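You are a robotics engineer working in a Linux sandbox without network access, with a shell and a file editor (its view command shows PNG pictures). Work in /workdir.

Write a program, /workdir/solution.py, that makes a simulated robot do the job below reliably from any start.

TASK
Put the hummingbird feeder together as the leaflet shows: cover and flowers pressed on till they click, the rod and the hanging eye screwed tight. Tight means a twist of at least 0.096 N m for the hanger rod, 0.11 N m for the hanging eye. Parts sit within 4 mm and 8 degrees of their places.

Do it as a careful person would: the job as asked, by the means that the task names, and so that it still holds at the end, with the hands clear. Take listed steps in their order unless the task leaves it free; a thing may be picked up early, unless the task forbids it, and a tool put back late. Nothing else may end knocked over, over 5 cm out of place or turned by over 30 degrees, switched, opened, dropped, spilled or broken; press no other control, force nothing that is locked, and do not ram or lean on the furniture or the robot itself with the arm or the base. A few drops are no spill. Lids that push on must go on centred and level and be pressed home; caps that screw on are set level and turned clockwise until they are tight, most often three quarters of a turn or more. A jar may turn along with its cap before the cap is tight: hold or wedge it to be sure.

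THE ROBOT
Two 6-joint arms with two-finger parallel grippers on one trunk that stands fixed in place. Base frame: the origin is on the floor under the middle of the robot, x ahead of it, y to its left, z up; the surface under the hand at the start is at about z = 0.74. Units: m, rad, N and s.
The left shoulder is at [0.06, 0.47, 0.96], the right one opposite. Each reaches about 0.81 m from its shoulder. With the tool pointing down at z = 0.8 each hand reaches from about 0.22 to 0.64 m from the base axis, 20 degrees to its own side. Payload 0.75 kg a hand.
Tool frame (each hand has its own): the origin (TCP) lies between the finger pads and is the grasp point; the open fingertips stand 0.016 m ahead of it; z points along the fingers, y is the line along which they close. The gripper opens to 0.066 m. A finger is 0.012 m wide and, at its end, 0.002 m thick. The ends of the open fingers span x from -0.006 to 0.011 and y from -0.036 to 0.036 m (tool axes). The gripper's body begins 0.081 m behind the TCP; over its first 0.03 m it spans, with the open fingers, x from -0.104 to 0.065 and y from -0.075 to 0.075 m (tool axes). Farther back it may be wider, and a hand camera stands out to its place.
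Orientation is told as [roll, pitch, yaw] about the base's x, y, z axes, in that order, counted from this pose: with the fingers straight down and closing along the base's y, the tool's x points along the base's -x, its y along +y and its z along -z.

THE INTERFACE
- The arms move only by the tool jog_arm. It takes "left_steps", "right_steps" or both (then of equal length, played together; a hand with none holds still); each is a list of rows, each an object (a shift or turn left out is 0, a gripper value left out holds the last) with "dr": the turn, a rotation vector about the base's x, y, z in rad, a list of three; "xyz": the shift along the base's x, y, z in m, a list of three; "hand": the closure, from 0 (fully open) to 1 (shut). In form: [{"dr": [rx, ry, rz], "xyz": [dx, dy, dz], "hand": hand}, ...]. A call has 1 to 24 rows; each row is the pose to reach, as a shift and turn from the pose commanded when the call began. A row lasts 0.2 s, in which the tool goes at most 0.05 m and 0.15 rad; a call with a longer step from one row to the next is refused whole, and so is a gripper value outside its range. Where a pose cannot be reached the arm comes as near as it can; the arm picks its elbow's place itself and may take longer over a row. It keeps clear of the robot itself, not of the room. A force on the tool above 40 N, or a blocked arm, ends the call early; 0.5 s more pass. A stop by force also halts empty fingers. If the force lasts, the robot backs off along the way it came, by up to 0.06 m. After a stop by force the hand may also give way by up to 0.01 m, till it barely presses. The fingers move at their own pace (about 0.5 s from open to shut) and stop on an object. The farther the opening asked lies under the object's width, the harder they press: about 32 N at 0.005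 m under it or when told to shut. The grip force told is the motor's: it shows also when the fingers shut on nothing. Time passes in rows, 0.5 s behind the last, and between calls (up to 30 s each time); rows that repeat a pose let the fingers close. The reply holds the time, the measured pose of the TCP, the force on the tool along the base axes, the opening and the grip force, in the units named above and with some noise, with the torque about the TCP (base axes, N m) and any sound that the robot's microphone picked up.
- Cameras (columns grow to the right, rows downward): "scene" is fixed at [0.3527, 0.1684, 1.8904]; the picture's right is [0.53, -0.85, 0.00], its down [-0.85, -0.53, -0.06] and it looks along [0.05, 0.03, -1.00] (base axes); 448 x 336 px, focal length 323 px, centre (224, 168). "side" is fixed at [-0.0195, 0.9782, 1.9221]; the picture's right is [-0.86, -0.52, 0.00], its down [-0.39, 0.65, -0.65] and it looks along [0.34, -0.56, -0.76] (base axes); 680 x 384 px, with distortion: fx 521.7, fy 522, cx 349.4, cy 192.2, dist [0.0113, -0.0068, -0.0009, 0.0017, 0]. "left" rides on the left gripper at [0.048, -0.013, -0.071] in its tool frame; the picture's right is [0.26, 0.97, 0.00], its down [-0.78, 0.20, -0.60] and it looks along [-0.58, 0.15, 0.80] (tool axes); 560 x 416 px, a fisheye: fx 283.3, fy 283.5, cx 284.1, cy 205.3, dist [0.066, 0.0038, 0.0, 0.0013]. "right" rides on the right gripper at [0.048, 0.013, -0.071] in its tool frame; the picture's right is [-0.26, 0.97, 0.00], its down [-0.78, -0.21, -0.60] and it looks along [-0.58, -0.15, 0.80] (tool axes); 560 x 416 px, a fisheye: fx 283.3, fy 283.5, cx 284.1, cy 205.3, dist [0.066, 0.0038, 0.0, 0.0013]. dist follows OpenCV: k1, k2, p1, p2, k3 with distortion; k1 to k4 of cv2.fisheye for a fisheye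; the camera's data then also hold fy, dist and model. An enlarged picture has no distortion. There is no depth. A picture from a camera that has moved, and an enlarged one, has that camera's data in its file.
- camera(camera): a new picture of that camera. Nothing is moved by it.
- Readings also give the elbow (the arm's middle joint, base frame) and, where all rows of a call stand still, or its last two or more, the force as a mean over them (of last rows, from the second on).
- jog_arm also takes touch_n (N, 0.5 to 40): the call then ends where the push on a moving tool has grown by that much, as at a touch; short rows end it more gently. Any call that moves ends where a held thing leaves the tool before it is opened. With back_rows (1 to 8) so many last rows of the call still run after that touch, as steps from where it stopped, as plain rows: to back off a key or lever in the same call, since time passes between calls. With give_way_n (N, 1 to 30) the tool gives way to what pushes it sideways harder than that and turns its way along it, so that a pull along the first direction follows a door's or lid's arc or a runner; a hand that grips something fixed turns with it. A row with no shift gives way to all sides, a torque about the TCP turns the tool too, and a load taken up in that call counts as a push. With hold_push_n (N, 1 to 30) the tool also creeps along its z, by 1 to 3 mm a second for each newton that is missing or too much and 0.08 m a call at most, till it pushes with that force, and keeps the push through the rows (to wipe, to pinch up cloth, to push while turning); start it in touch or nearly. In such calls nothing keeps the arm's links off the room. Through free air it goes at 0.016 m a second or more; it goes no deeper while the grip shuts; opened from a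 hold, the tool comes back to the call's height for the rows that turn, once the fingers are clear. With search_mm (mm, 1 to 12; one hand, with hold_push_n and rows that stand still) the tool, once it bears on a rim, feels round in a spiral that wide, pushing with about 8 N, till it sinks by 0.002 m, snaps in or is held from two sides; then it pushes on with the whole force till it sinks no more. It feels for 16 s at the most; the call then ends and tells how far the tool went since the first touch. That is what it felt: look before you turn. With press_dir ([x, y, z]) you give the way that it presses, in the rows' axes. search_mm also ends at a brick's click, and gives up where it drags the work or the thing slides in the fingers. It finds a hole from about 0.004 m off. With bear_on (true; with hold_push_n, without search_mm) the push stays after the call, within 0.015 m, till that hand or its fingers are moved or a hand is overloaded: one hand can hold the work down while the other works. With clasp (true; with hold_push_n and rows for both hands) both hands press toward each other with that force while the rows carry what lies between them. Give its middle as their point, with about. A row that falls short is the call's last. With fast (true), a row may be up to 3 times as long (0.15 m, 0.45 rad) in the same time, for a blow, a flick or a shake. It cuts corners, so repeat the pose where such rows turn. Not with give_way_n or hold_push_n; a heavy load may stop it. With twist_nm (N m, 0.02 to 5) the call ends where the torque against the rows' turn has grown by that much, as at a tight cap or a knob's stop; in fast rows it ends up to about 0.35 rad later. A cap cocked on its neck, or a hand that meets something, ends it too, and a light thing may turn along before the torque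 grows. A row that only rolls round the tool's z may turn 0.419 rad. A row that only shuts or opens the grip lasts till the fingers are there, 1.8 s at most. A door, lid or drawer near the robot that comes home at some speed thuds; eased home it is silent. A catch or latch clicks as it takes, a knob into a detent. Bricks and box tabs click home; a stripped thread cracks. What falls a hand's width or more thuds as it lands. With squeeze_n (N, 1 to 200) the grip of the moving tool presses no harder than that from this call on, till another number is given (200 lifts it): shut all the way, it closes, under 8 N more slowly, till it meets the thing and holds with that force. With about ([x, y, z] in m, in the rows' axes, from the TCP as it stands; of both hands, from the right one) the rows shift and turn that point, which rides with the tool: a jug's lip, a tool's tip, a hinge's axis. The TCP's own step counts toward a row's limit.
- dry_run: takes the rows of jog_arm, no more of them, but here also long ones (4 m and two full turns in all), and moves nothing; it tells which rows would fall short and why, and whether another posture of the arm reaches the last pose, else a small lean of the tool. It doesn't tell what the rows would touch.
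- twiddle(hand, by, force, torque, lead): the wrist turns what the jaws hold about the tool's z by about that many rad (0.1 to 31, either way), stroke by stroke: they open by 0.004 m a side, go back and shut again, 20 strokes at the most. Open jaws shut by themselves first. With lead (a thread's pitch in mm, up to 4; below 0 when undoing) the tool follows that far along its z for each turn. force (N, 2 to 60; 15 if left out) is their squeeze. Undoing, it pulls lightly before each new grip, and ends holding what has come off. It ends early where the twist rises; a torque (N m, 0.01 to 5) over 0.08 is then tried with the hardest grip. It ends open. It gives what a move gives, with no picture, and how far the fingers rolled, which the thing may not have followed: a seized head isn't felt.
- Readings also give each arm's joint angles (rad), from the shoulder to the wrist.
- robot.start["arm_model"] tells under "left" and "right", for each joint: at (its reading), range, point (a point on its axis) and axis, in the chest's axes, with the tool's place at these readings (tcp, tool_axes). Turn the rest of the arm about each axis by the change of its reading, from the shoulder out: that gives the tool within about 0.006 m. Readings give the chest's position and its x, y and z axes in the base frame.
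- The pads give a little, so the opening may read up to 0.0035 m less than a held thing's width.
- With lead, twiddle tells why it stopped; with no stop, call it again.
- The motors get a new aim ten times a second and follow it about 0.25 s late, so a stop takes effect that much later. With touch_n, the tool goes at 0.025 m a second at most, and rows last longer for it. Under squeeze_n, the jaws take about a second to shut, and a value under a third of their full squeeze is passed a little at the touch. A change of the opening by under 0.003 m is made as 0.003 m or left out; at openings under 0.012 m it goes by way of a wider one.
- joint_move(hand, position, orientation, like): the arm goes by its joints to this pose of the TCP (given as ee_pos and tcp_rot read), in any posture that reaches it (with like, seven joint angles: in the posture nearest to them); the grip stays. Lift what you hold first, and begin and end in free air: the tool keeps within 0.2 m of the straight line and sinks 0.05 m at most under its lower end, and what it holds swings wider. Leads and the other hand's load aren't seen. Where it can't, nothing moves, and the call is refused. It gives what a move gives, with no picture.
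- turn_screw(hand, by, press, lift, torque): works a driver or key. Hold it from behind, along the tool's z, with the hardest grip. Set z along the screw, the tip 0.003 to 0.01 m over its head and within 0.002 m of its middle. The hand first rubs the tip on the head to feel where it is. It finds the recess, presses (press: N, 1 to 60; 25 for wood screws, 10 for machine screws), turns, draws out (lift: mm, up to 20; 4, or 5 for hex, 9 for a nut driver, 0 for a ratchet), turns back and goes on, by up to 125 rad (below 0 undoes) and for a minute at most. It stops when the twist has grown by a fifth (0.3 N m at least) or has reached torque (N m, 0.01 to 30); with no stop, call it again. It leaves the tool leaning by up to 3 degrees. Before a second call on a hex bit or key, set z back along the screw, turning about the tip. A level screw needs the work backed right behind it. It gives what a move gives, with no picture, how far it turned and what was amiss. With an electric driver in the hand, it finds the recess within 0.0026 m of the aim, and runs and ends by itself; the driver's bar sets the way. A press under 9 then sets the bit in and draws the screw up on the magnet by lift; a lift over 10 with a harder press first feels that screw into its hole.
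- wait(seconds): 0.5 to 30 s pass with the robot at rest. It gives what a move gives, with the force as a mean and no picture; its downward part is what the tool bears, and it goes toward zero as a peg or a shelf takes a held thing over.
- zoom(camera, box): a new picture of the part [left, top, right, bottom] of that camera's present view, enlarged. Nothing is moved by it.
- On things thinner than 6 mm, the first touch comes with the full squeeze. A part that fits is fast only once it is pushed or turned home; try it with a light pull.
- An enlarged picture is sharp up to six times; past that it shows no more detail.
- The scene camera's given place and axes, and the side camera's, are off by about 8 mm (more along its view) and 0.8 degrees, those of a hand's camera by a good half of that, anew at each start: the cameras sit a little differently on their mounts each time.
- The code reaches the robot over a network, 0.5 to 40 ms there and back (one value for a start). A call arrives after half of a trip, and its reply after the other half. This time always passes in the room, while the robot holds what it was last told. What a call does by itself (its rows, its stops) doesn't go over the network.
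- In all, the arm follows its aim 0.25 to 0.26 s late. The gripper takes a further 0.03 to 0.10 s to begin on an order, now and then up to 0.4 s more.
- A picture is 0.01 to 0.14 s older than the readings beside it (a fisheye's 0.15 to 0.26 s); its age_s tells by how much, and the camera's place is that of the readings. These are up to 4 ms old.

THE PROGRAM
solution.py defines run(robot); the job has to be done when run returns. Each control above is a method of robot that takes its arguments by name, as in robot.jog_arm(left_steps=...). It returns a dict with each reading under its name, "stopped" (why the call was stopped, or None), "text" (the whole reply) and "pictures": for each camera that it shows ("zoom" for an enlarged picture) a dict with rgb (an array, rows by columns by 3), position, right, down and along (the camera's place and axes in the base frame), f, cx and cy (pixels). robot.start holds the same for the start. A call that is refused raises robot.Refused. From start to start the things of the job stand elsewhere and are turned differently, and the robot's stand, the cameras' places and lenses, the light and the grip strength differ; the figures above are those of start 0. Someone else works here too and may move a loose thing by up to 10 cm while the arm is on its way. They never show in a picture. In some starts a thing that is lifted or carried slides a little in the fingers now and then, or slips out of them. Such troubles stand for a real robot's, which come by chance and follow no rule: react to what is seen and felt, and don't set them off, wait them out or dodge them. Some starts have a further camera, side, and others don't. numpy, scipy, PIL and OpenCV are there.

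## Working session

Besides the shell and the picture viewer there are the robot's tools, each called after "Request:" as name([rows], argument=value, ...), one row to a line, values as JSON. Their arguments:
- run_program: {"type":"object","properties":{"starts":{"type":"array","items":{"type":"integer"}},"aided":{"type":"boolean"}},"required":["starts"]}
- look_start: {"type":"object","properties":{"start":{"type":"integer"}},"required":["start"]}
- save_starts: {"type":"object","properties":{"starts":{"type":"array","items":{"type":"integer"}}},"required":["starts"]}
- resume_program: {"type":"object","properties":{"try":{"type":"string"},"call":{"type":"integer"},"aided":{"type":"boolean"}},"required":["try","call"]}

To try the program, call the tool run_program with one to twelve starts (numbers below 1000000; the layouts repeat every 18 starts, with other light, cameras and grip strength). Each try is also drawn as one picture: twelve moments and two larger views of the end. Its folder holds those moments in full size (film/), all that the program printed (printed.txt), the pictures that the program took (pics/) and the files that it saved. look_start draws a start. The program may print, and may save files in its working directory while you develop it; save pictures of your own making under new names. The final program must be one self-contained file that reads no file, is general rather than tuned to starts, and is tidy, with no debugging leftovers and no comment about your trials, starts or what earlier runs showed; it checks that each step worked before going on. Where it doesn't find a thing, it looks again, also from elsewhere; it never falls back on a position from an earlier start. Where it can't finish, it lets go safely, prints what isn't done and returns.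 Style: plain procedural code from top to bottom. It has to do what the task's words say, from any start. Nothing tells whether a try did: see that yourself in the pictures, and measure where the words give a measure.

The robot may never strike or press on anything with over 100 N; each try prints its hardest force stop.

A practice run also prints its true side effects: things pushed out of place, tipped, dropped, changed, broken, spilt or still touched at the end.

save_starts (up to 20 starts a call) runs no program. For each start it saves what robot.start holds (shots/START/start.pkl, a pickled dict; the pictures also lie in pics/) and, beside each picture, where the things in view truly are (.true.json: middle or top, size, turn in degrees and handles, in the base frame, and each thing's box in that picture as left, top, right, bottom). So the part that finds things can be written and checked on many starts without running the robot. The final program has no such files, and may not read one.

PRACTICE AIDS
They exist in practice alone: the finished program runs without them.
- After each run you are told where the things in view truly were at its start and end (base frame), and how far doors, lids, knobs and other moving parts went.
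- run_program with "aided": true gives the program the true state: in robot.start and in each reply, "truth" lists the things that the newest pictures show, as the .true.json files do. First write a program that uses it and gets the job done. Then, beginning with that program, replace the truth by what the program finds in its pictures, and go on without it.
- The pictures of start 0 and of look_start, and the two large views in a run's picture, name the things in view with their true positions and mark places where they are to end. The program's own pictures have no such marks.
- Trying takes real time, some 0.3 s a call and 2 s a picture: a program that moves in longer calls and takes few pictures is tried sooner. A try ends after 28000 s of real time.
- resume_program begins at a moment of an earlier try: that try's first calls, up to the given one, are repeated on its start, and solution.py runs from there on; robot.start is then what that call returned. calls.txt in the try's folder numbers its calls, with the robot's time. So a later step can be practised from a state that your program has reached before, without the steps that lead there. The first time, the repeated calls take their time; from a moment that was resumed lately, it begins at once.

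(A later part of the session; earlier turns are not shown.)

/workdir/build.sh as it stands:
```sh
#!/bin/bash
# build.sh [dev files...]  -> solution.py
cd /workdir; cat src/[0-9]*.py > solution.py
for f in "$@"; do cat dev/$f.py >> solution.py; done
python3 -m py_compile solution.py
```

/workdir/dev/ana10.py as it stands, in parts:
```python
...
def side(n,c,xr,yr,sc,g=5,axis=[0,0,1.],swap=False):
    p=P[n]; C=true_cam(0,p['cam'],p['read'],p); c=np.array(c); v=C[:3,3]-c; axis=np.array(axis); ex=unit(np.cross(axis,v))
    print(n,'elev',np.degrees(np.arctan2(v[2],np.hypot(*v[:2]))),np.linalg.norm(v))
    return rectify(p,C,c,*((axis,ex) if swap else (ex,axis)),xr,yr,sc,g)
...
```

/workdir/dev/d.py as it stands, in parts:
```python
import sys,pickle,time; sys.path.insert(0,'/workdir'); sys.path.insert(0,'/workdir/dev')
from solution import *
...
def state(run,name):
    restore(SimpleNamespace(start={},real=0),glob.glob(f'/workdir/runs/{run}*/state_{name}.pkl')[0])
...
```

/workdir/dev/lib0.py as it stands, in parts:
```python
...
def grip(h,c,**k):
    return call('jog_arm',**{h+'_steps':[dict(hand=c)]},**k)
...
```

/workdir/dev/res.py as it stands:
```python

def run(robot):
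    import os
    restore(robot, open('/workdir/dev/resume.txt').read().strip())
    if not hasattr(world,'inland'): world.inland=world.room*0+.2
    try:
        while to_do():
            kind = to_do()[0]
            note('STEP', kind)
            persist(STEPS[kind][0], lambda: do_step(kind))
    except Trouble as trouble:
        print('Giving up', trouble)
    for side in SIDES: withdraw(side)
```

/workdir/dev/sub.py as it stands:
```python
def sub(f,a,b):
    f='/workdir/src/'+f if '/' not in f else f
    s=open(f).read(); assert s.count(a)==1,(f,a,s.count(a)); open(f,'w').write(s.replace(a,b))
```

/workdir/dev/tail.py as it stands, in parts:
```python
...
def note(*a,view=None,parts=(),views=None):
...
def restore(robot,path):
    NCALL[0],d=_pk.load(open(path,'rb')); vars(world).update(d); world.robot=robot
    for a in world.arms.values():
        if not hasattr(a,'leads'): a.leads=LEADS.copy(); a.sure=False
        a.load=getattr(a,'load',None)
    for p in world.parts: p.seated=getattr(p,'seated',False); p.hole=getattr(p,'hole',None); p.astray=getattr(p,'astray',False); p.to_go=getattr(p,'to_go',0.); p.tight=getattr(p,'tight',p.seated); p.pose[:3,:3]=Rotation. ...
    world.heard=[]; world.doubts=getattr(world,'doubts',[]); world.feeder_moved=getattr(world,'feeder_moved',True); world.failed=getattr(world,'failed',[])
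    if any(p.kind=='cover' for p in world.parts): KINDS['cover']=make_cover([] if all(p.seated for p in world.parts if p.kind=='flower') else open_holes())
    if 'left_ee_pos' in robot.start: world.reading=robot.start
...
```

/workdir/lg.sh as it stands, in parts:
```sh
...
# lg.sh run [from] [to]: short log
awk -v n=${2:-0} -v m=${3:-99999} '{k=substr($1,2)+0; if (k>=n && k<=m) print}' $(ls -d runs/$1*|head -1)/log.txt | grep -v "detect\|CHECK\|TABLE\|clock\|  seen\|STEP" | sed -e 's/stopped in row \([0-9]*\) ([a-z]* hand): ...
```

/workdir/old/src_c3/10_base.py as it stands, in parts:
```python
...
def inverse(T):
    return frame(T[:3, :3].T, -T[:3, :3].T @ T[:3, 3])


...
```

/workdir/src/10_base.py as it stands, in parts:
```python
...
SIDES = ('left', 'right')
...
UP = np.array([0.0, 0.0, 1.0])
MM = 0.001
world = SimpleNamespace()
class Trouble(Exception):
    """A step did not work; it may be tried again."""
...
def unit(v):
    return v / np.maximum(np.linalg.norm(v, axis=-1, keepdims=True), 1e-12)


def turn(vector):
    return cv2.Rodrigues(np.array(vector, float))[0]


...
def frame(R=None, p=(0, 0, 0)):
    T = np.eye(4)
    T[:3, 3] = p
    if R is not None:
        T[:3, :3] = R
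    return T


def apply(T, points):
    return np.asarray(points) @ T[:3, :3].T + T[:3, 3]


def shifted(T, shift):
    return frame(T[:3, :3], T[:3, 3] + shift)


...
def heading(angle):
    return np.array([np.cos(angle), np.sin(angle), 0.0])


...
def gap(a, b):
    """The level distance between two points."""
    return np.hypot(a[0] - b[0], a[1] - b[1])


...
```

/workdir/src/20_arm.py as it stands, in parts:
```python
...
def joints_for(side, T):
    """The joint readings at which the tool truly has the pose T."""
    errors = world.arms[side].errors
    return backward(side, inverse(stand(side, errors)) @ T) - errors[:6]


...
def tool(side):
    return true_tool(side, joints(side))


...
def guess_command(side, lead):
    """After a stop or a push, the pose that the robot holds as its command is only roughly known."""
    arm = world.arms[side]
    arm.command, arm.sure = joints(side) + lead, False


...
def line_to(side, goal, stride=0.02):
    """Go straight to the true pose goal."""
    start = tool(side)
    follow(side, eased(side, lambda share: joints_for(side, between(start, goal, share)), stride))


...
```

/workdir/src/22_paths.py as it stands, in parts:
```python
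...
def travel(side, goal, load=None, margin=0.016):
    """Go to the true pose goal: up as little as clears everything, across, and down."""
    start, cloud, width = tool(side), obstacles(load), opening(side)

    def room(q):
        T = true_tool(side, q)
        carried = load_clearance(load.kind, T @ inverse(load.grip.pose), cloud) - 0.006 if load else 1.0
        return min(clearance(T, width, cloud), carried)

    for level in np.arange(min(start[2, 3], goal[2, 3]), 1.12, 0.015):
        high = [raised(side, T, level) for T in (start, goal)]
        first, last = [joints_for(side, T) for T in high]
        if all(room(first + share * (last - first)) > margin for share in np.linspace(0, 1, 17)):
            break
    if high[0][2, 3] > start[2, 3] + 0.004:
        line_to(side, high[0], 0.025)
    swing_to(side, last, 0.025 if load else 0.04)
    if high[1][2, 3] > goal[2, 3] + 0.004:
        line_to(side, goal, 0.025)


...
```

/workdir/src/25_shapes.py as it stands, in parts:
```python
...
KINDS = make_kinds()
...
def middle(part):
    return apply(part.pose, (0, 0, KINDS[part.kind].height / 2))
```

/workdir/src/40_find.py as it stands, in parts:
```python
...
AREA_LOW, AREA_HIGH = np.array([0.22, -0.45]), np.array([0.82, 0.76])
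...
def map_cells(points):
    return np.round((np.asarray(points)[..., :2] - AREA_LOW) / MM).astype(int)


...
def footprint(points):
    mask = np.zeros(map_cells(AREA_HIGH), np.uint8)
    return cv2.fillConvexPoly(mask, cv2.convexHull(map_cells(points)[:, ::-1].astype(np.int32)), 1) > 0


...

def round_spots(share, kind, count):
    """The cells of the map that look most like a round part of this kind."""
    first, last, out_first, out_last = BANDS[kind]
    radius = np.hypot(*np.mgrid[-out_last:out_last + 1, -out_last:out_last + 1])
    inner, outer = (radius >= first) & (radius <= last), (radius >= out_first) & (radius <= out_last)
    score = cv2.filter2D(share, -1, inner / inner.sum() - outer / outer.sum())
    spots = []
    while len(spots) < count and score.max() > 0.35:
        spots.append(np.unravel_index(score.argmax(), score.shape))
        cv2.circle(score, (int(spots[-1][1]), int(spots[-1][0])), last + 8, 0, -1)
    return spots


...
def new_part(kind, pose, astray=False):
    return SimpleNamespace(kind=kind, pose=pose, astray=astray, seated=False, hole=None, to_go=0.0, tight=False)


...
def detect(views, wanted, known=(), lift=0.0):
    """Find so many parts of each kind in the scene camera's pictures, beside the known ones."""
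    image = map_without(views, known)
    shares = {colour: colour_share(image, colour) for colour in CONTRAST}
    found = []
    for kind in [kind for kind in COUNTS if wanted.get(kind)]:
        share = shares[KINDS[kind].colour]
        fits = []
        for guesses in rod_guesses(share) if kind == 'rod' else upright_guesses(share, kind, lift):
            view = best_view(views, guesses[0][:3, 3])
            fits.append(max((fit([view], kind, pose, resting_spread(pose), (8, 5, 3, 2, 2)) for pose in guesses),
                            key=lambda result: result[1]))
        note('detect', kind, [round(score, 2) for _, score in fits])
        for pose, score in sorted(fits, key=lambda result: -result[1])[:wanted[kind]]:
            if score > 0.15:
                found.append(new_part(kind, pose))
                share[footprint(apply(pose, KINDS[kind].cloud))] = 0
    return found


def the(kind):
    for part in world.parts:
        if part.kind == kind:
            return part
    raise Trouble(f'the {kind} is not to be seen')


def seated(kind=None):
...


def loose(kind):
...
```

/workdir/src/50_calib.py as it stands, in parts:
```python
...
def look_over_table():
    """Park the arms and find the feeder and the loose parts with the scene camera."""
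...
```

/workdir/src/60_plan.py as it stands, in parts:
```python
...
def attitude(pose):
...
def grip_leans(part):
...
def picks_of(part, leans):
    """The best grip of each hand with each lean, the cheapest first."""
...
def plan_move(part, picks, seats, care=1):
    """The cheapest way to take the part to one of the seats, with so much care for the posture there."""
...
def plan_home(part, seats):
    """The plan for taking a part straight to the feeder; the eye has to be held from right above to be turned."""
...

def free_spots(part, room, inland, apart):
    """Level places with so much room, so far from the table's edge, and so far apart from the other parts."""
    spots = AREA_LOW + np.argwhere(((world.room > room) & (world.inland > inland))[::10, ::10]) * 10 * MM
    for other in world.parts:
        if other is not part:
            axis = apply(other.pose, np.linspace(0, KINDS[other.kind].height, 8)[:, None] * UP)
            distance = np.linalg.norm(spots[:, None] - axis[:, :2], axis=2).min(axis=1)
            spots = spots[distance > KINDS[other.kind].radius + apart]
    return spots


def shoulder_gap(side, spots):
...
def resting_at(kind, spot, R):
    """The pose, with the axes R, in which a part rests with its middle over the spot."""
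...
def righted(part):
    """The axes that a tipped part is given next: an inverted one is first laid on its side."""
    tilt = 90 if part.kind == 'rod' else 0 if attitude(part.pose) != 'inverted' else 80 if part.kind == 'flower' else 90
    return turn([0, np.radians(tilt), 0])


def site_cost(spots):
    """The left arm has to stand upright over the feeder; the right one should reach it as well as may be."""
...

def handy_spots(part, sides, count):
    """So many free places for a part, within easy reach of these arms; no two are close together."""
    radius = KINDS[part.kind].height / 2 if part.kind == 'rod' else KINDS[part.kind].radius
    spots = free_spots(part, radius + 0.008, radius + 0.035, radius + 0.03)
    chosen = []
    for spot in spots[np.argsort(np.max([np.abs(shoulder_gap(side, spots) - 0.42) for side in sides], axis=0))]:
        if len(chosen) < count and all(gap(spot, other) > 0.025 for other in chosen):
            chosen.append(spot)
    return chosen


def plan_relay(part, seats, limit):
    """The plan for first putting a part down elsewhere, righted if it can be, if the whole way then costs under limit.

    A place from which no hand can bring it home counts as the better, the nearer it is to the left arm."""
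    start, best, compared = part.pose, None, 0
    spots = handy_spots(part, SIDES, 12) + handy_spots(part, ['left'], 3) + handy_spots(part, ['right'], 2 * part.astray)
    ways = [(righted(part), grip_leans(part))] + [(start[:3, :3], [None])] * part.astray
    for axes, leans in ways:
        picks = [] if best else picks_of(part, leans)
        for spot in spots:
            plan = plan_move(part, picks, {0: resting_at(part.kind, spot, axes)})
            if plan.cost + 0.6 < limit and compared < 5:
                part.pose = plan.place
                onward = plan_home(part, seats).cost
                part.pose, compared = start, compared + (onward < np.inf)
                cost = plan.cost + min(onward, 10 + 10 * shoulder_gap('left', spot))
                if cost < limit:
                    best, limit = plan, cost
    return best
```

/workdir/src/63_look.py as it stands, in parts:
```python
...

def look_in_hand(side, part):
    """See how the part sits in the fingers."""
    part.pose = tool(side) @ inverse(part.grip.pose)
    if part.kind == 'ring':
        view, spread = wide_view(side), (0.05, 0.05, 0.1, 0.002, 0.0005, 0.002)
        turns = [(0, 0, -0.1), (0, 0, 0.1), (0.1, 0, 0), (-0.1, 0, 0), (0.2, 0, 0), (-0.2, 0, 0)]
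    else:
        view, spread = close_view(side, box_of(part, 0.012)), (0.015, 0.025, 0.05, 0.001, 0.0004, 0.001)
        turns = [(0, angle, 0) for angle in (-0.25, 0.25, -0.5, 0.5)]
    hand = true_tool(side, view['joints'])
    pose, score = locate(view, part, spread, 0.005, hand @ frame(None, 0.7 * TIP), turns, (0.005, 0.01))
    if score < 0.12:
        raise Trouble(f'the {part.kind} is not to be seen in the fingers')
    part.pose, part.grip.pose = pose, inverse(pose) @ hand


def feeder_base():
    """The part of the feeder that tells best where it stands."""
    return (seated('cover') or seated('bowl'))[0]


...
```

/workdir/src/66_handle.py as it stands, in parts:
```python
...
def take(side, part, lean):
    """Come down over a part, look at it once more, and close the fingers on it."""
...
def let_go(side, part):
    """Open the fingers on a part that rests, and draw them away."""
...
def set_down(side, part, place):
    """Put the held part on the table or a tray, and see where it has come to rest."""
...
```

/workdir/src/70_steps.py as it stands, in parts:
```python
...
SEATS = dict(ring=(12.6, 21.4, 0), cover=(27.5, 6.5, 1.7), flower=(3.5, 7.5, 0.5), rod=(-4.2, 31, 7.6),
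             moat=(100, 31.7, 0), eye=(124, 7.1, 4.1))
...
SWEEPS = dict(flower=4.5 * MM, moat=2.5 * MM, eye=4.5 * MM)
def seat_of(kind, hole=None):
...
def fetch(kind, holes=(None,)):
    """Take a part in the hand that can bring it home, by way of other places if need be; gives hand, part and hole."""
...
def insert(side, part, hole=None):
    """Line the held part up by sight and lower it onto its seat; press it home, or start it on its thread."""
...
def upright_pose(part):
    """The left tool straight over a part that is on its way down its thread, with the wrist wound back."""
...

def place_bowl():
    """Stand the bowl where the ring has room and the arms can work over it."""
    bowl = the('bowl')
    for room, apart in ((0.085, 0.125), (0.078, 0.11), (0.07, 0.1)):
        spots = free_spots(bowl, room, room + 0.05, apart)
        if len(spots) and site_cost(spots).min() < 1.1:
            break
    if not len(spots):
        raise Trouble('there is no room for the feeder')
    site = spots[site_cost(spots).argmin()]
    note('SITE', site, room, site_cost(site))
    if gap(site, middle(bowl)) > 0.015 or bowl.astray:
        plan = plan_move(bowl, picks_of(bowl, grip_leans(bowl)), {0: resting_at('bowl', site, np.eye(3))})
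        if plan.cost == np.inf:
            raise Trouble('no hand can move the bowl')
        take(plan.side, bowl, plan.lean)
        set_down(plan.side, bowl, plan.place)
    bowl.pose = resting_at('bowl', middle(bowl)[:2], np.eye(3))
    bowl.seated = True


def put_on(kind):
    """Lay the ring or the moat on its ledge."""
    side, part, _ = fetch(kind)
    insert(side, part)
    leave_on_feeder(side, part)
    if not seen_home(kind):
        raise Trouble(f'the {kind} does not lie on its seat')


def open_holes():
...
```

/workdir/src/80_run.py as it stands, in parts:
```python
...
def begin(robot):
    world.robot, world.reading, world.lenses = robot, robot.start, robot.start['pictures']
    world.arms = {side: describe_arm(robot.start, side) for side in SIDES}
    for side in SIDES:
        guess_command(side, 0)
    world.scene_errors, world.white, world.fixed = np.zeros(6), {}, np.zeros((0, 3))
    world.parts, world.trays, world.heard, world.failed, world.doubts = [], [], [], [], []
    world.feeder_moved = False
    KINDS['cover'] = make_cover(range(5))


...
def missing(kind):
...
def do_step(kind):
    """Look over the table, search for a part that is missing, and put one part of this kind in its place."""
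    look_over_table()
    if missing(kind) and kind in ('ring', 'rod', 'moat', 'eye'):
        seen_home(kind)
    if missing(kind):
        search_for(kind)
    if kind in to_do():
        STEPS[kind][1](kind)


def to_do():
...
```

```bash
cd /workdir && cp -r src old/src_d2 && cat > dev/x9.py <<'E'
import sys; sys.path.insert(0,'/workdir/dev')
from sub import sub
# 1 finer path check
sub('22_paths.py','''        if all(room(first + share * (last - first)) > margin for share in np.linspace(0, 1, 17)):
''','''        length = gap(high[0][:3, 3], high[1][:3, 3]) + 0.1 * np.abs(last - first).max()
        if all(room(first + share * (last - first)) > margin + min(0.012, length * share * (1 - share) / 5)
               for share in np.linspace(0, 1, int(length / 0.008) + 2)):
''')
# 2 inverted parts
sub('60_plan.py','''    tilt = 90 if part.kind == 'rod' else 0 if attitude(part.pose) != 'inverted' else 80 if part.kind == 'flower' else 90
''','''    tilt = 90 if part.kind == 'rod' else 100 if attitude(part.pose) == 'inverted' else 0
''')
sub('60_plan.py','''def free_spots(part, room, inland, apart):
    """Level places with so much room, so far from the table's edge, and so far apart from the other parts."""
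    spots = AREA_LOW + np.argwhere(((world.room > room) & (world.inland > inland))[::10, ::10]) * 10 * MM
    for other in world.parts:
        if other is not part:
            axis = apply(other.pose, np.linspace(0, KINDS[other.kind].height, 8)[:, None] * UP)
            distance = np.linalg.norm(spots[:, None] - axis[:, :2], axis=2).min(axis=1)
            spots = spots[distance > KINDS[other.kind].radius + apart]
    return spots
''','''def part_gap(part, spots):
    """How far the spots are from a part's side."""
    axis = apply(part.pose, np.linspace(0, KINDS[part.kind].height, 8)[:, None] * UP)
    return np.linalg.norm(spots[..., None, :2] - axis[:, :2], axis=-1).min(axis=-1) - KINDS[part.kind].radius


def free_spots(parts, room, inland, apart):
    """Level places with so much room, so far from the table's edge, and so far apart from the parts."""
    spots = AREA_LOW + np.argwhere(((world.room > room) & (world.inland > inland))[::10, ::10]) * 10 * MM
    for part in parts:
        spots = spots[part_gap(part, spots) > apart]
    return spots
''')
sub('60_plan.py','''    spots = free_spots(part, radius + 0.008, radius + 0.035, radius + 0.03)
    chosen = []
''','''    spots = free_spots([other for other in world.parts if other is not part], radius + 0.008, radius + 0.035, radius + 0.03)
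    spots, chosen = spots[np.linalg.norm(spots - world.site, axis=1) > radius + 0.125], []
''')
sub('60_plan.py','''def handy_spots(''','''def choose_site():
    """Where to build the feeder: the ring has room there, once the small parts have made way."""
    large = loose('ring') + loose('cover') + loose('rod')
    for room, apart in ((0.085, 0.125), (0.078, 0.11), (0.07, 0.1)):
        spots = free_spots(large, room, 0.11, apart)
        if len(spots) and site_cost(spots).min() < 1.1:
            return spots[site_cost(spots).argmin()]
    raise Trouble('there is no room for the feeder')


def handy_spots(''')
sub('70_steps.py','''def place_bowl():
    """Stand the bowl where the ring has room and the arms can work over it."""
    bowl = the('bowl')
    for room, apart in ((0.085, 0.125), (0.078, 0.11), (0.07, 0.1)):
        spots = free_spots(bowl, room, room + 0.05, apart)
        if len(spots) and site_cost(spots).min() < 1.1:
            break
    if not len(spots):
        raise Trouble('there is no room for the feeder')
    site = spots[site_cost(spots).argmin()]
    note('SITE', site, room, site_cost(site))
    if gap(site, middle(bowl)) > 0.015 or bowl.astray:
        plan = plan_move(bowl, picks_of(bowl, grip_leans(bowl)), {0: resting_at('bowl', site, np.eye(3))})
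        if plan.cost == np.inf:
            raise Trouble('no hand can move the bowl')
        take(plan.side, bowl, plan.lean)
        set_down(plan.side, bowl, plan.place)
''','''def move_to(part, spots):
    """Stand a part on the handiest of the spots."""
    seats = {k: resting_at(part.kind, spot, righted(part)) for k, spot in enumerate(spots)}
    plan = plan_move(part, picks_of(part, grip_leans(part)), seats)
    if plan.cost == np.inf:
        raise Trouble(f'no hand can move the {part.kind}')
    take(plan.side, part, plan.lean)
    set_down(plan.side, part, plan.place)


def place_bowl():
    """Clear a place where the arms can work well, and stand the bowl there."""
    bowl, world.site = the('bowl'), choose_site()
    note('SITE', world.site, site_cost(world.site))
    for part in world.parts:
        if part is not bowl and part_gap(part, world.site) < 0.099:
            move_to(part, handy_spots(part, SIDES, 10))
    if gap(world.site, middle(bowl)) > 0.015 or bowl.astray:
        move_to(bowl, [world.site])
''')
sub('80_run.py',"    world.feeder_moved = False\n","    world.site, world.feeder_moved = np.zeros(2), False\n")
sub('/workdir/dev/tail.py',"world.heard=[]; world.doubts","world.site=getattr(world,'site',middle(feeder_base())[:2] if seated() else np.zeros(2)); world.heard=[]; world.doubts")
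E
python3 dev/x9.py && ./build.sh tail full && cat > dev/p16.py <<'E'
from d import *
import glob,copy
# plans for the whole job from each layout's first state
runs=sys.argv[1:] or ['048_start18','048_start19','046_start2','048_start21','048_start22','046_start5','046_start6','048_start25','048_start26']+[f'049_start{k}' for k in range(27,33)]
for run in runs:
    state(run,'00')
    if not hasattr(world,'inland'): continue
    bowl=the('bowl'); world.site=site=choose_site(); out=f'{run[-7:]} site {site} L{shoulder_gap("left",site):.2f} R{shoulder_gap("right",site):.2f} '
    for part in world.parts:
        if part is not bowl and part_gap(part,site)<.099:
            plan=plan_move(part,picks_of(part,grip_leans(part)),{k:resting_at(part.kind,s,righted(part)) for k,s in enumerate(handy_spots(part,SIDES,10))})
            out+=f'[clear {part.kind} {plan.cost:.1f} {plan.side[0]} {plan.place[:2,3]}]'; part.pose=plan.place
    plan=plan_move(bowl,picks_of(bowl,grip_leans(bowl)),{0:resting_at('bowl',site,np.eye(3))}); out+=f' bowl {plan.cost:.1f}'
    bowl.pose=resting_at('bowl',site,np.eye(3)); bowl.seated=True
    while to_do():
        kind=to_do()[0]; holes=open_holes() if kind=='flower' else [None]; seats={h:seat_of(kind,h) for h in holes}
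        part=min(loose(kind),key=lambda p:gap(middle(p),site)); out+=' '+kind[0]+':'
        for _ in range(3):
            plan=plan_home(part,seats); r=(kind in SWEEPS or plan.cost==np.inf) and plan_relay(part,seats,plan.cost-.7)
            if not r: break
            part.pose=r.place; out+=f'>{r.side[0]}'
        if plan.cost==np.inf: out+='FAIL'; break
        out+=f'{plan.side[0].upper()}{round(np.degrees(plan.lean))}({plan.cost:.1f})'
        part.pose=plan.place; part.seated=part.tight=True; part.hole=plan.key
    print(out,flush=True)
E
time python3 dev/p16.py
```

```text
start18 site [0.39 0.2 ] L0.43 R0.75  bowl 0.0 r:L0(0.3) c:L30(1.3) f:L0(0.5) f:L0(0.5) f:L10(0.9) f:L0(0.6) f:L10(1.0) r:L-45(3.0) m:>rL0(0.1) e:>rL0(0.5)Traceback (most recent call last):
  File "/workdir/dev/p16.py", line 11, in <module>
    plan=plan_move(part,picks_of(part,grip_leans(part)),{k:resting_at(part.kind,s,righted(part)) for k,s in enumerate(handy_spots(part,SIDES,10))})
  File "/workdir/solution.py", line 1201, in plan_move
    more, place = best_drop(side, part.kind, grip, seat, cloud, joints_for(side, part.pose @ grip.pose)[5])
                  ~~~~~~~~~^^^^^^^^^^^^^^^^^^^^^^^^^^^^^^^^^^^^^^^^^^^^^^^^^^^^^^^^^^^^^^^^^^^^^^^^^^^^^^^^
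  File "/workdir/solution.py", line 1185, in best_drop
    return cheapest(side, [(pose, pose @ grip.pose, grip.width - 0.002, view_cost(kind, pose @ grip.pose)) for pose in poses],
                                                                        ~~~~~~~~~^^^^^^^^^^^^^^^^^^^^^^^^
  File "/workdir/solution.py", line 1160, in view_cost
    return 0.12 * (1 - unit(T[:2, 0]) @ unit((feeder_base().pose - T)[:2, 3])) if kind == 'flower' else 0.0
                                              ~~~~~~~~~~~^^
  File "/workdir/solution.py", line 1364, in feeder_base
    return (seated('cover') or seated('bowl'))[0]
           ~~~~~~~~~~~~~~~~~~~~~~~~~~~~~~~~~~~^^^
IndexError: list index out of range

real	0m34.943s
user	0m32.210s
sys	0m2.750s
```

```bash
cd /workdir && python3 - <<'E'
import sys; sys.path.insert(0,'dev')
from sub import sub
sub('60_plan.py',"unit((feeder_base().pose - T)[:2, 3])) if kind","unit(world.site - T[:2, 3])) if kind")
E
./build.sh tail full; nproc; for g in "048_start19 048_start21 048_start22" "048_start25 048_start26 049_start27" "049_start28 049_start29 049_start30" "049_start31 049_start32"; do (OMP_NUM_THREADS=1 python3 dev/p16.py $g > /tmp/p16_${g:0:11}.txt 2>&1 &) ; done; sleep 150; cat /tmp/p16_*
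```

```text
2
```

```bash
sleep 120; cat /tmp/p16_*; pgrep -f p16 | wc -l
```

```text
start19 site [0.43 0.14] L0.50 R0.71 [clear flower 0.3 l [0.45 0.  ]] bowl 0.0 r:L0(0.2) c:L40(2.5) f:L10(0.7) f:L0(0.6) f:L20(1.2) f:>rL0(0.5) f:>rL0(0.7) r:L-45(3.3) m:>rL10(0.3) e:>rL0(0.5)
Traceback (most recent call last):
  File "/workdir/dev/p16.py", line 17, in <module>
    part=min(loose(kind),key=lambda p:gap(middle(p),site)); out+=' '+kind[0]+':'
ValueError: min() iterable argument is empty
start25 site [0.38 0.09] L0.50 R0.64 [clear flower 0.5 r [ 0.44 -0.09]] bowl 0.0 r:L0(0.3) c:R20(0.8) f:L10(0.6) f:R-10(1.2) f:L20(1.6) f:>rL10(0.9) f:>rL-10(1.0) r:L-45(3.1) m:R-30(1.4) e:>r>lL0(0.5)
start28 site [0.45 0.14] L0.51 R0.72 [clear flower 0.1 l [0.41 0.  ]] bowl 0.1 r:L0(0.2) c:R40(2.8) f:L10(0.5) f:>rL0(0.6) f:L20(1.5) f:>rL0(0.6) f:>rL0(0.7) r:L-45(3.5) m:>rL10(0.4) e:>rL0(0.8)
start31 site [0.43 0.16] L0.48 R0.73  bowl 0.0 r:L0(0.2) c:R45(3.4) f:L0(0.4) f:L20(1.2) f:L10(1.1) f:>rL0(0.7) f:L30(1.7) r:L-45(3.5) m:>rL10(0.3) e:>rL0(0.7)
start32 site [0.39 0.09] L0.50 R0.65 [clear flower 0.3 l [0.53 0.09]] bowl 0.0 r:L0(0.3) c:R20(1.0) f:L10(1.0) f:L10(0.7) f:L-10(0.8) f:R-20(1.3) f:>rL10(1.0) r:L-45(3.2) m:R30(1.3) e:>r>lL0(0.5)
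2
```

```bash
cd /workdir && cat /tmp/p16_* | grep "^start" | tail -n +1 | cut -c1-60 | wc -l; cat > dev/mv2.py <<'E'
import sys,glob,re,ast,numpy as np
for d in sorted(sum([glob.glob(f'/workdir/runs/{r}*') for r in sys.argv[1:]],[])):
    try: L=open(d+'/log.txt').read().splitlines()
    except: continue
    last=None; taken=[]; out=[]
    for l in L:
        w=l.split()
        if w[1:2]==['TAKE']: taken.append(w[2])
        if w[1:2]==['TABLE']:
            cur=ast.literal_eval(l[l.index('TABLE')+6:])
            if last and int(w[0][1:-1])>100 and lastn>50:
                for k,p in last:
                    m=min([np.hypot(p[0]-q[0],p[1]-q[1]) for kk,q in cur if kk==k] or [999])
                    if m>6 and (k not in taken or m<999 and k!='flower'): out.append((w[0],k,round(m),taken))
            last=cur; lastn=int(w[0][1:-1]); taken=[]
    print(d[-12:],out)
E
python3 dev/mv2.py 04[3-9] | cut -c1-250
```

```text
6
s/044_start2 []
s/044_start5 []
s/045_start2 []
s/045_start5 []
s/046_start2 [('[234]', 'cover', 7, ['cover'])]
s/046_start5 [('[127]', 'bowl', 85, ['bowl']), ('[136]', 'bowl', 999, [])]
s/046_start6 [('[743]', 'moat', 279, ['moat'])]
s/047_start2 []
/048_start18 []
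/048_start19 []
/048_start21 [('[128]', 'bowl', 86, ['bowl']), ('[860]', 'eye', 572, ['eye', 'eye']), ('[868]', 'eye', 13, []), ('[876]', 'eye', 999, [])]
/048_start22 [('[839]', 'moat', 598, ['moat', 'moat'])]
/048_start25 [('[1235]', 'eye', 715, ['eye', 'eye'])]
/048_start26 [('[924]', 'eye', 661, ['eye', 'eye'])]
/049_start27 []
/049_start28 []
/049_start29 [('[127]', 'bowl', 73, ['bowl'])]
/049_start30 [('[131]', 'bowl', 68, ['bowl'])]
/049_start31 []
/049_start32 [('[111]', 'eye', 729, []), ('[203]', 'eye', 730, ['ring']), ('[471]', 'eye', 729, ['flower', 'flower']), ('[684]', 'eye', 729, ['rod']), ('[864]', 'eye', 710, ['eye', 'eye'])]
```

```bash
cd /workdir && grep "TABLE\|detect eye" runs/049_start32/log.txt | sed -e "s/.*\(('eye'.*\)/\1/; s/np.float64//g" | paste - - | head -14 | cut -c1-120; grep "detect eye" runs/04[89]*/log.txt | sed 's/np.float64//g; s/[()]//g' | awk -F: '{if($1!=p)print $1,$2; p=$1}' | cut -c6-90
```

```text
[13] detect eye [(0.79)]	('eye', [431, -240])]
[102] detect eye [(0.8), (0.7)]	('eye', [429, -238])]
[111] detect eye [(0.74), (0.78)]	('eye', [817, 379])]
[144] detect eye [(0.74), (0.76)]	('eye', [817, 380])]
[203] detect eye [(0.76), (0.71)]	('eye', [429, -238])]
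[274] detect eye [(0.72), (0.71)]	('eye', [429, -238])]
[317] detect eye [(0.76), (0.74)]	('eye', [429, -238])]
[363] detect eye [(0.72), (0.61)]	('eye', [429, -237])]
[403] detect eye [(0.72), (0.71)]	('eye', [429, -237])]
[471] detect eye [(0.74), (0.76)]	('eye', [817, 380])]
[535] detect eye [(0.74), (0.76)]	('eye', [817, 380])]
[684] detect eye [(0.76), (0.71)]	('eye', [429, -237])]
[766] detect eye [(0.74), (0.73)]	('eye', [429, -237])]
[864] detect eye [(0.75), (0.7)]	('eye', [480, 471])]
048_start18/log.txt [13] detect eye [0.65]
048_start19/log.txt [13] detect eye [0.78]
048_start21/log.txt [12] detect eye [0.69, 0.0, -0.3]
048_start22/log.txt [13] detect eye [0.78]
048_start25/log.txt [13] detect eye [0.69, 0.38, 0.46]
048_start26/log.txt [13] detect eye [0.78, 0.14]
049_start27/log.txt [13] detect eye [0.8]
049_start28/log.txt [13] detect eye [0.89]
049_start29/log.txt [13] detect eye [0.77]
049_start30/log.txt [13] detect eye [0.72, -0.04]
049_start31/log.txt [12] detect eye [0.67]
049_start32/log.txt [13] detect eye [0.79]
```

View /workdir/runs/049_start32/t0111.jpg

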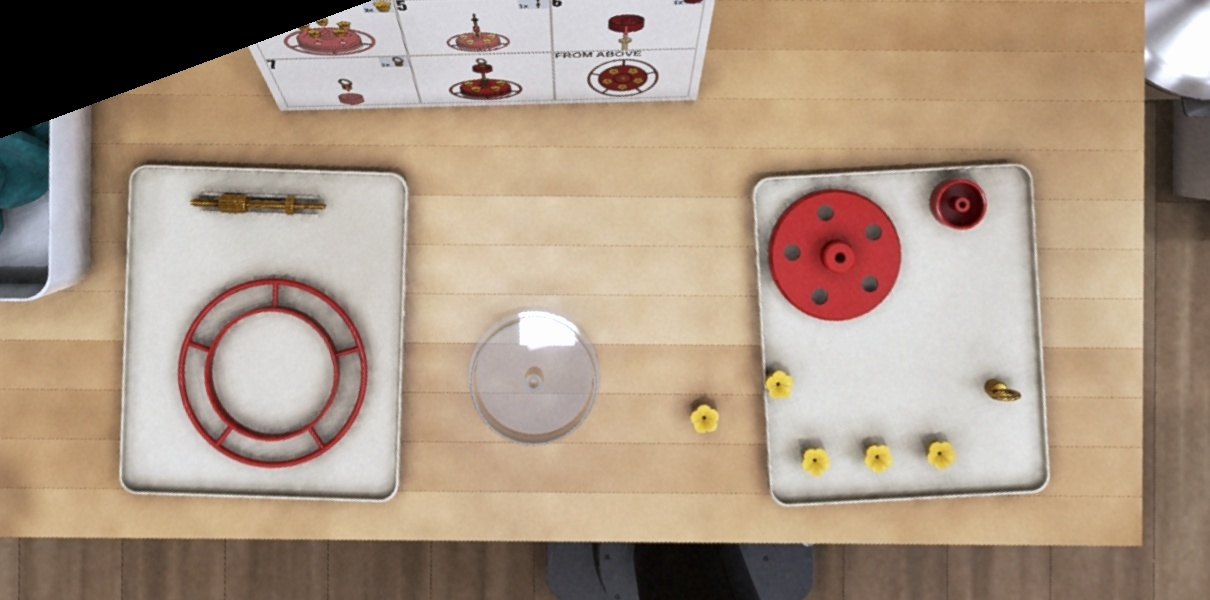

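```bash
cd /workdir && cat > dev/x10.py <<'E'
import sys; sys.path.insert(0,'/workdir/dev')
from sub import sub
sub('40_find.py','''        for pose, score in sorted(fits, key=lambda result: -result[1])[:wanted[kind]]:
            if score > 0.15:
                found.append(new_part(kind, pose))
                share[footprint(apply(pose, KINDS[kind].cloud))] = 0
''','''        fits = [(pose, score + is_bare(pose[:3, 3])) for pose, score in fits if score > 0.15]
        for pose, _ in sorted(fits, key=lambda result: -result[1])[:wanted[kind]]:
            found.append(new_part(kind, pose))
            share[footprint(apply(pose, KINDS[kind].cloud))] = 0
''')
sub('40_find.py','''def round_spots(''','''def is_bare(point):
    """Whether a point is on the table or a tray, and not on another thing such as the leaflet with its pictures."""
    return world.bare[tuple(np.clip(map_cells(point), 0, np.array(world.bare.shape) - 1))]


def round_spots(''')
sub('80_run.py',"    world.site, world.feeder_moved = np.zeros(2), False\n","    world.bare, world.site, world.feeder_moved = np.ones(map_cells(AREA_HIGH), bool), np.zeros(2), False\n")
sub('63_look.py','''def feeder_base():''','''def look_for_slide(side, eye):
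    """Over the moat the eye's brass mirrors red and misleads the fit, so only a plain slide downward is believed."""
    before = eye.grip.pose
    with suppress(Trouble):
        look_in_hand(side, eye)
    if (inverse(eye.grip.pose) - inverse(before))[2, 3] < 0.0015:
        eye.grip.pose = before


def feeder_base():''')
sub('70_steps.py','''    look_in_hand(side, part)
    seen = base if''','''    (look_for_slide if part.kind == 'eye' else look_in_hand)(side, part)
    seen = base if''')
sub('70_steps.py','''        side, part, _ = fetch(kind)
        part.to_go = SEATS[kind][2] * MM
''','''        side, part, _ = fetch(kind)
        if kind == 'eye':
            look_in_hand(side, part)
        part.to_go = SEATS[kind][2] * MM
''')
sub('60_plan.py','''    start, best, compared = part.pose, None, 0
''','''    start, best, compared = part.pose, None, 0
    limit = limit if part.astray else min(limit, 10.6 + 10 * shoulder_gap('left', middle(part)))
''')
sub('70_steps.py','''def put_on(kind):''','''def bring_back():
    """Return a feeder that has been moved out of the arms' easy reach to its site; once the ring is on, draw it by that."""
    point = middle(feeder_base())
    worse = {side: shoulder_gap(side, point) - shoulder_gap(side, world.site) for side in SIDES}
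    if not seated('ring') and gap(point, world.site) > 0.02:
        place_bowl()
    elif shoulder_gap('left', point) > 0.535 and worse['left'] > 0.02 or not seated('cover') and worse['right'] > 0.025:
        take('left', the('ring'), 0.0)
        world.arms['left'].load = None
        line_to('left', shifted(tool('left'), (*(world.site - point[:2]), 0.001)), 0.005)
        let_go('left', the('ring'))
        look_over_table()


def put_on(kind):''')
sub('80_run.py','''    look_over_table()
    if missing(kind) and''','''    look_over_table()
    if seated():
        bring_back()
    if missing(kind) and''')
sub('/workdir/dev/res.py','''    if not hasattr(world,'inland'): world.inland=world.room*0+.2
''','''    for side in SIDES: guess_command(side,0)
''')
E
python3 dev/x10.py; ./build.sh tail full; cat /tmp/p16_* | grep "^start" | cut -c1-250; cat > dev/p17.py <<'E'
from d import *
state('049_start27','10'); base=feeder_base(); p0=base.pose.copy()
rod=the('rod'); rod.to_go=.007; eye=the('eye'); eye.to_go=.004
for g in (.50,.52,.53,.54,.55,.56,.57):
    base.pose=frame(None,(*(world.arms['left'].shoulder[:2]+g*heading(-.7)[:2]),p0[2,3]))
    print(g,[np.round(joints_for('left',shifted(upright_pose(p),h*UP))[2],2) for p in (rod,eye) for h in (0,.05)])
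state('049_start31','07')
for kind in ('flower','moat','eye'):
  part=loose(kind)[0]; seats={h:seat_of(kind,h) for h in (open_holes() if kind=='flower' else [None])}
  for tilt in dict(flower=(180,78),moat=(180,90),eye=(95,))[kind]:
    for spot in ((.46,.46),(.55,-.05),(.45,-.25),(.6,.22)):
        part.pose=resting_at(kind,np.array(spot),turn(heading(spot[0]*40)*np.radians(tilt))); part.astray=True; t=time.time()
        plan=plan_home(part,seats); r=plan_relay(part,seats,plan.cost-.7)
        print(kind,tilt,spot,round(plan.cost,1),r and (round(r.cost,1),r.side,r.lean and round(np.degrees(r.lean)),r.place[:2,3]),round(time.time()-t),flush=True)
E
python3 dev/p17.py 2>&1 | sed 's/np.float64//g'
```

```text
start19 site [0.43 0.14] L0.50 R0.71 [clear flower 0.3 l [0.45 0.  ]] bowl 0.0 r:L0(0.2) c:L40(2.5) f:L10(0.7) f:L0(0.6) f:L20(1.2) f:>rL0(0.5) f:>rL0(0.7) r:L-45(3.3) m:>rL10(0.3) e:>rL0(0.5)
start25 site [0.38 0.09] L0.50 R0.64 [clear flower 0.5 r [ 0.44 -0.09]] bowl 0.0 r:L0(0.3) c:R20(0.8) f:L10(0.6) f:R-10(1.2) f:L20(1.6) f:>rL10(0.9) f:>rL-10(1.0) r:L-45(3.1) m:R-30(1.4) e:>r>lL0(0.5)
start26 site [0.44 0.15] L0.50 R0.73  bowl 0.1 r:L0(0.1) c:R-40(2.9) f:L10(0.5) f:L20(1.2) f:L20(1.2) f:>rL-10(0.8) f:>rL10(0.8) r:L-45(3.5) m:>rL10(0.3) e:>rL0(0.9)
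start27 site [0.39 0.16] L0.45 R0.71  bowl 0.0 r:L0(0.3) c:L40(2.2) f:L0(0.5) f:L0(0.5) f:L10(0.9) f:L-10(0.8) f:L20(1.3) r:L-45(3.1) m:>rL0(0.1) e:>rL0(0.5)
start28 site [0.45 0.14] L0.51 R0.72 [clear flower 0.1 l [0.41 0.  ]] bowl 0.1 r:L0(0.2) c:R40(2.8) f:L10(0.5) f:>rL0(0.6) f:L20(1.5) f:>rL0(0.6) f:>rL0(0.7) r:L-45(3.5) m:>rL10(0.4) e:>rL0(0.8)
start29 site [0.43 0.12] L0.51 R0.70  bowl 0.0 r:L0(0.2) c:R-40(2.3) f:L10(0.9) f:L20(1.1) f:R-30(1.8) f:>rL10(1.2) f:>rL-10(1.2) r:L-45(3.4) m:>rL20(0.7) e:>r>lL0(0.5)
start31 site [0.43 0.16] L0.48 R0.73  bowl 0.0 r:L0(0.2) c:R45(3.4) f:L0(0.4) f:L20(1.2) f:L10(1.1) f:>rL0(0.7) f:L30(1.7) r:L-45(3.5) m:>rL10(0.3) e:>rL0(0.7)
start32 site [0.39 0.09] L0.50 R0.65 [clear flower 0.3 l [0.53 0.09]] bowl 0.0 r:L0(0.3) c:R20(1.0) f:L10(1.0) f:L10(0.7) f:L-10(0.8) f:R-20(1.3) f:>rL10(1.0) r:L-45(3.2) m:R30(1.3) e:>r>lL0(0.5)
0.5 [(1.34), (1.25), (1.28), (1.16)]
0.52 [(1.21), (1.11), (1.15), (1.02)]
0.53 [(1.14), (1.04), (1.07), (0.94)]
0.54 [(1.07), (0.96), (1.0), (0.85)]
0.55 [(0.99), (0.87), (0.91), (0.74)]
0.56 [(0.9), (0.76), (0.81), (0.61)]
0.57 [(0.8), (0.64), (0.69), (0.41)]
flower 180 (0.46, 0.46) inf ((1.4), 'left', 140, array([0.4869, 0.4623])) 5
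flower 180 (0.55, -0.05) inf ((1.8), 'left', 220, array([0.4611, 0.6103])) 6
flower 180 (0.45, -0.25) inf ((1.9), 'right', 140, array([0.4052, 0.021 ])) 3
flower 180 (0.6, 0.22) inf ((1.7), 'left', 220, array([0.4903, 0.47  ])) 3
flower 78 (0.46, 0.46) 2.9 ((1.6), 'left', -40, array([0.48, 0.47])) 11
flower 78 (0.55, -0.05) 3.3 None 5
flower 78 (0.45, -0.25) 5.4 ((2.7), 'right', 50, array([0.43, 0.  ])) 11
flower 78 (0.6, 0.22) 3.7 None 11
moat 180 (0.46, 0.46) inf ((1.1), 'left', 140, array([0.4908, 0.4748])) 5
moat 180 (0.55, -0.05) inf ((1.4), 'right', 220, array([ 0.4196, -0.0969])) 9
moat 180 (0.45, -0.25) inf ((1.5), 'right', 140, array([ 0.4196, -0.0669])) 7
moat 180 (0.6, 0.22) inf ((1.5), 'left', 220, array([0.4918, 0.5   ])) 3
moat 90 (0.46, 0.46) 2.6 None 5
moat 90 (0.55, -0.05) 2.8 None 6
moat 90 (0.45, -0.25) 4.5 ((2.7), 'right', -40, array([0.41, 0.  ])) 5
moat 90 (0.6, 0.22) inf ((0.6), 'left', None, array([ 0.4211, -0.0347])) 4
eye 95 (0.46, 0.46) inf ((1.9), 'left', 55, array([0.48, 0.47])) 3
eye 95 (0.55, -0.05) inf ((3.3), 'left', -45, array([0.4, 0. ])) 2
eye 95 (0.45, -0.25) inf ((3.2), 'right', 55, array([0.4, 0. ])) 1
eye 95 (0.6, 0.22) inf ((1.2), 'left', None, array([0.4808, 0.5421])) 2
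```

```bash
cd /workdir && sed -i "s/shoulder_gap('left', point) > 0.535 and worse/shoulder_gap('left', point) > 0.545 and worse/" src/70_steps.py && ./build.sh tail full
```

```text
(no output)
```

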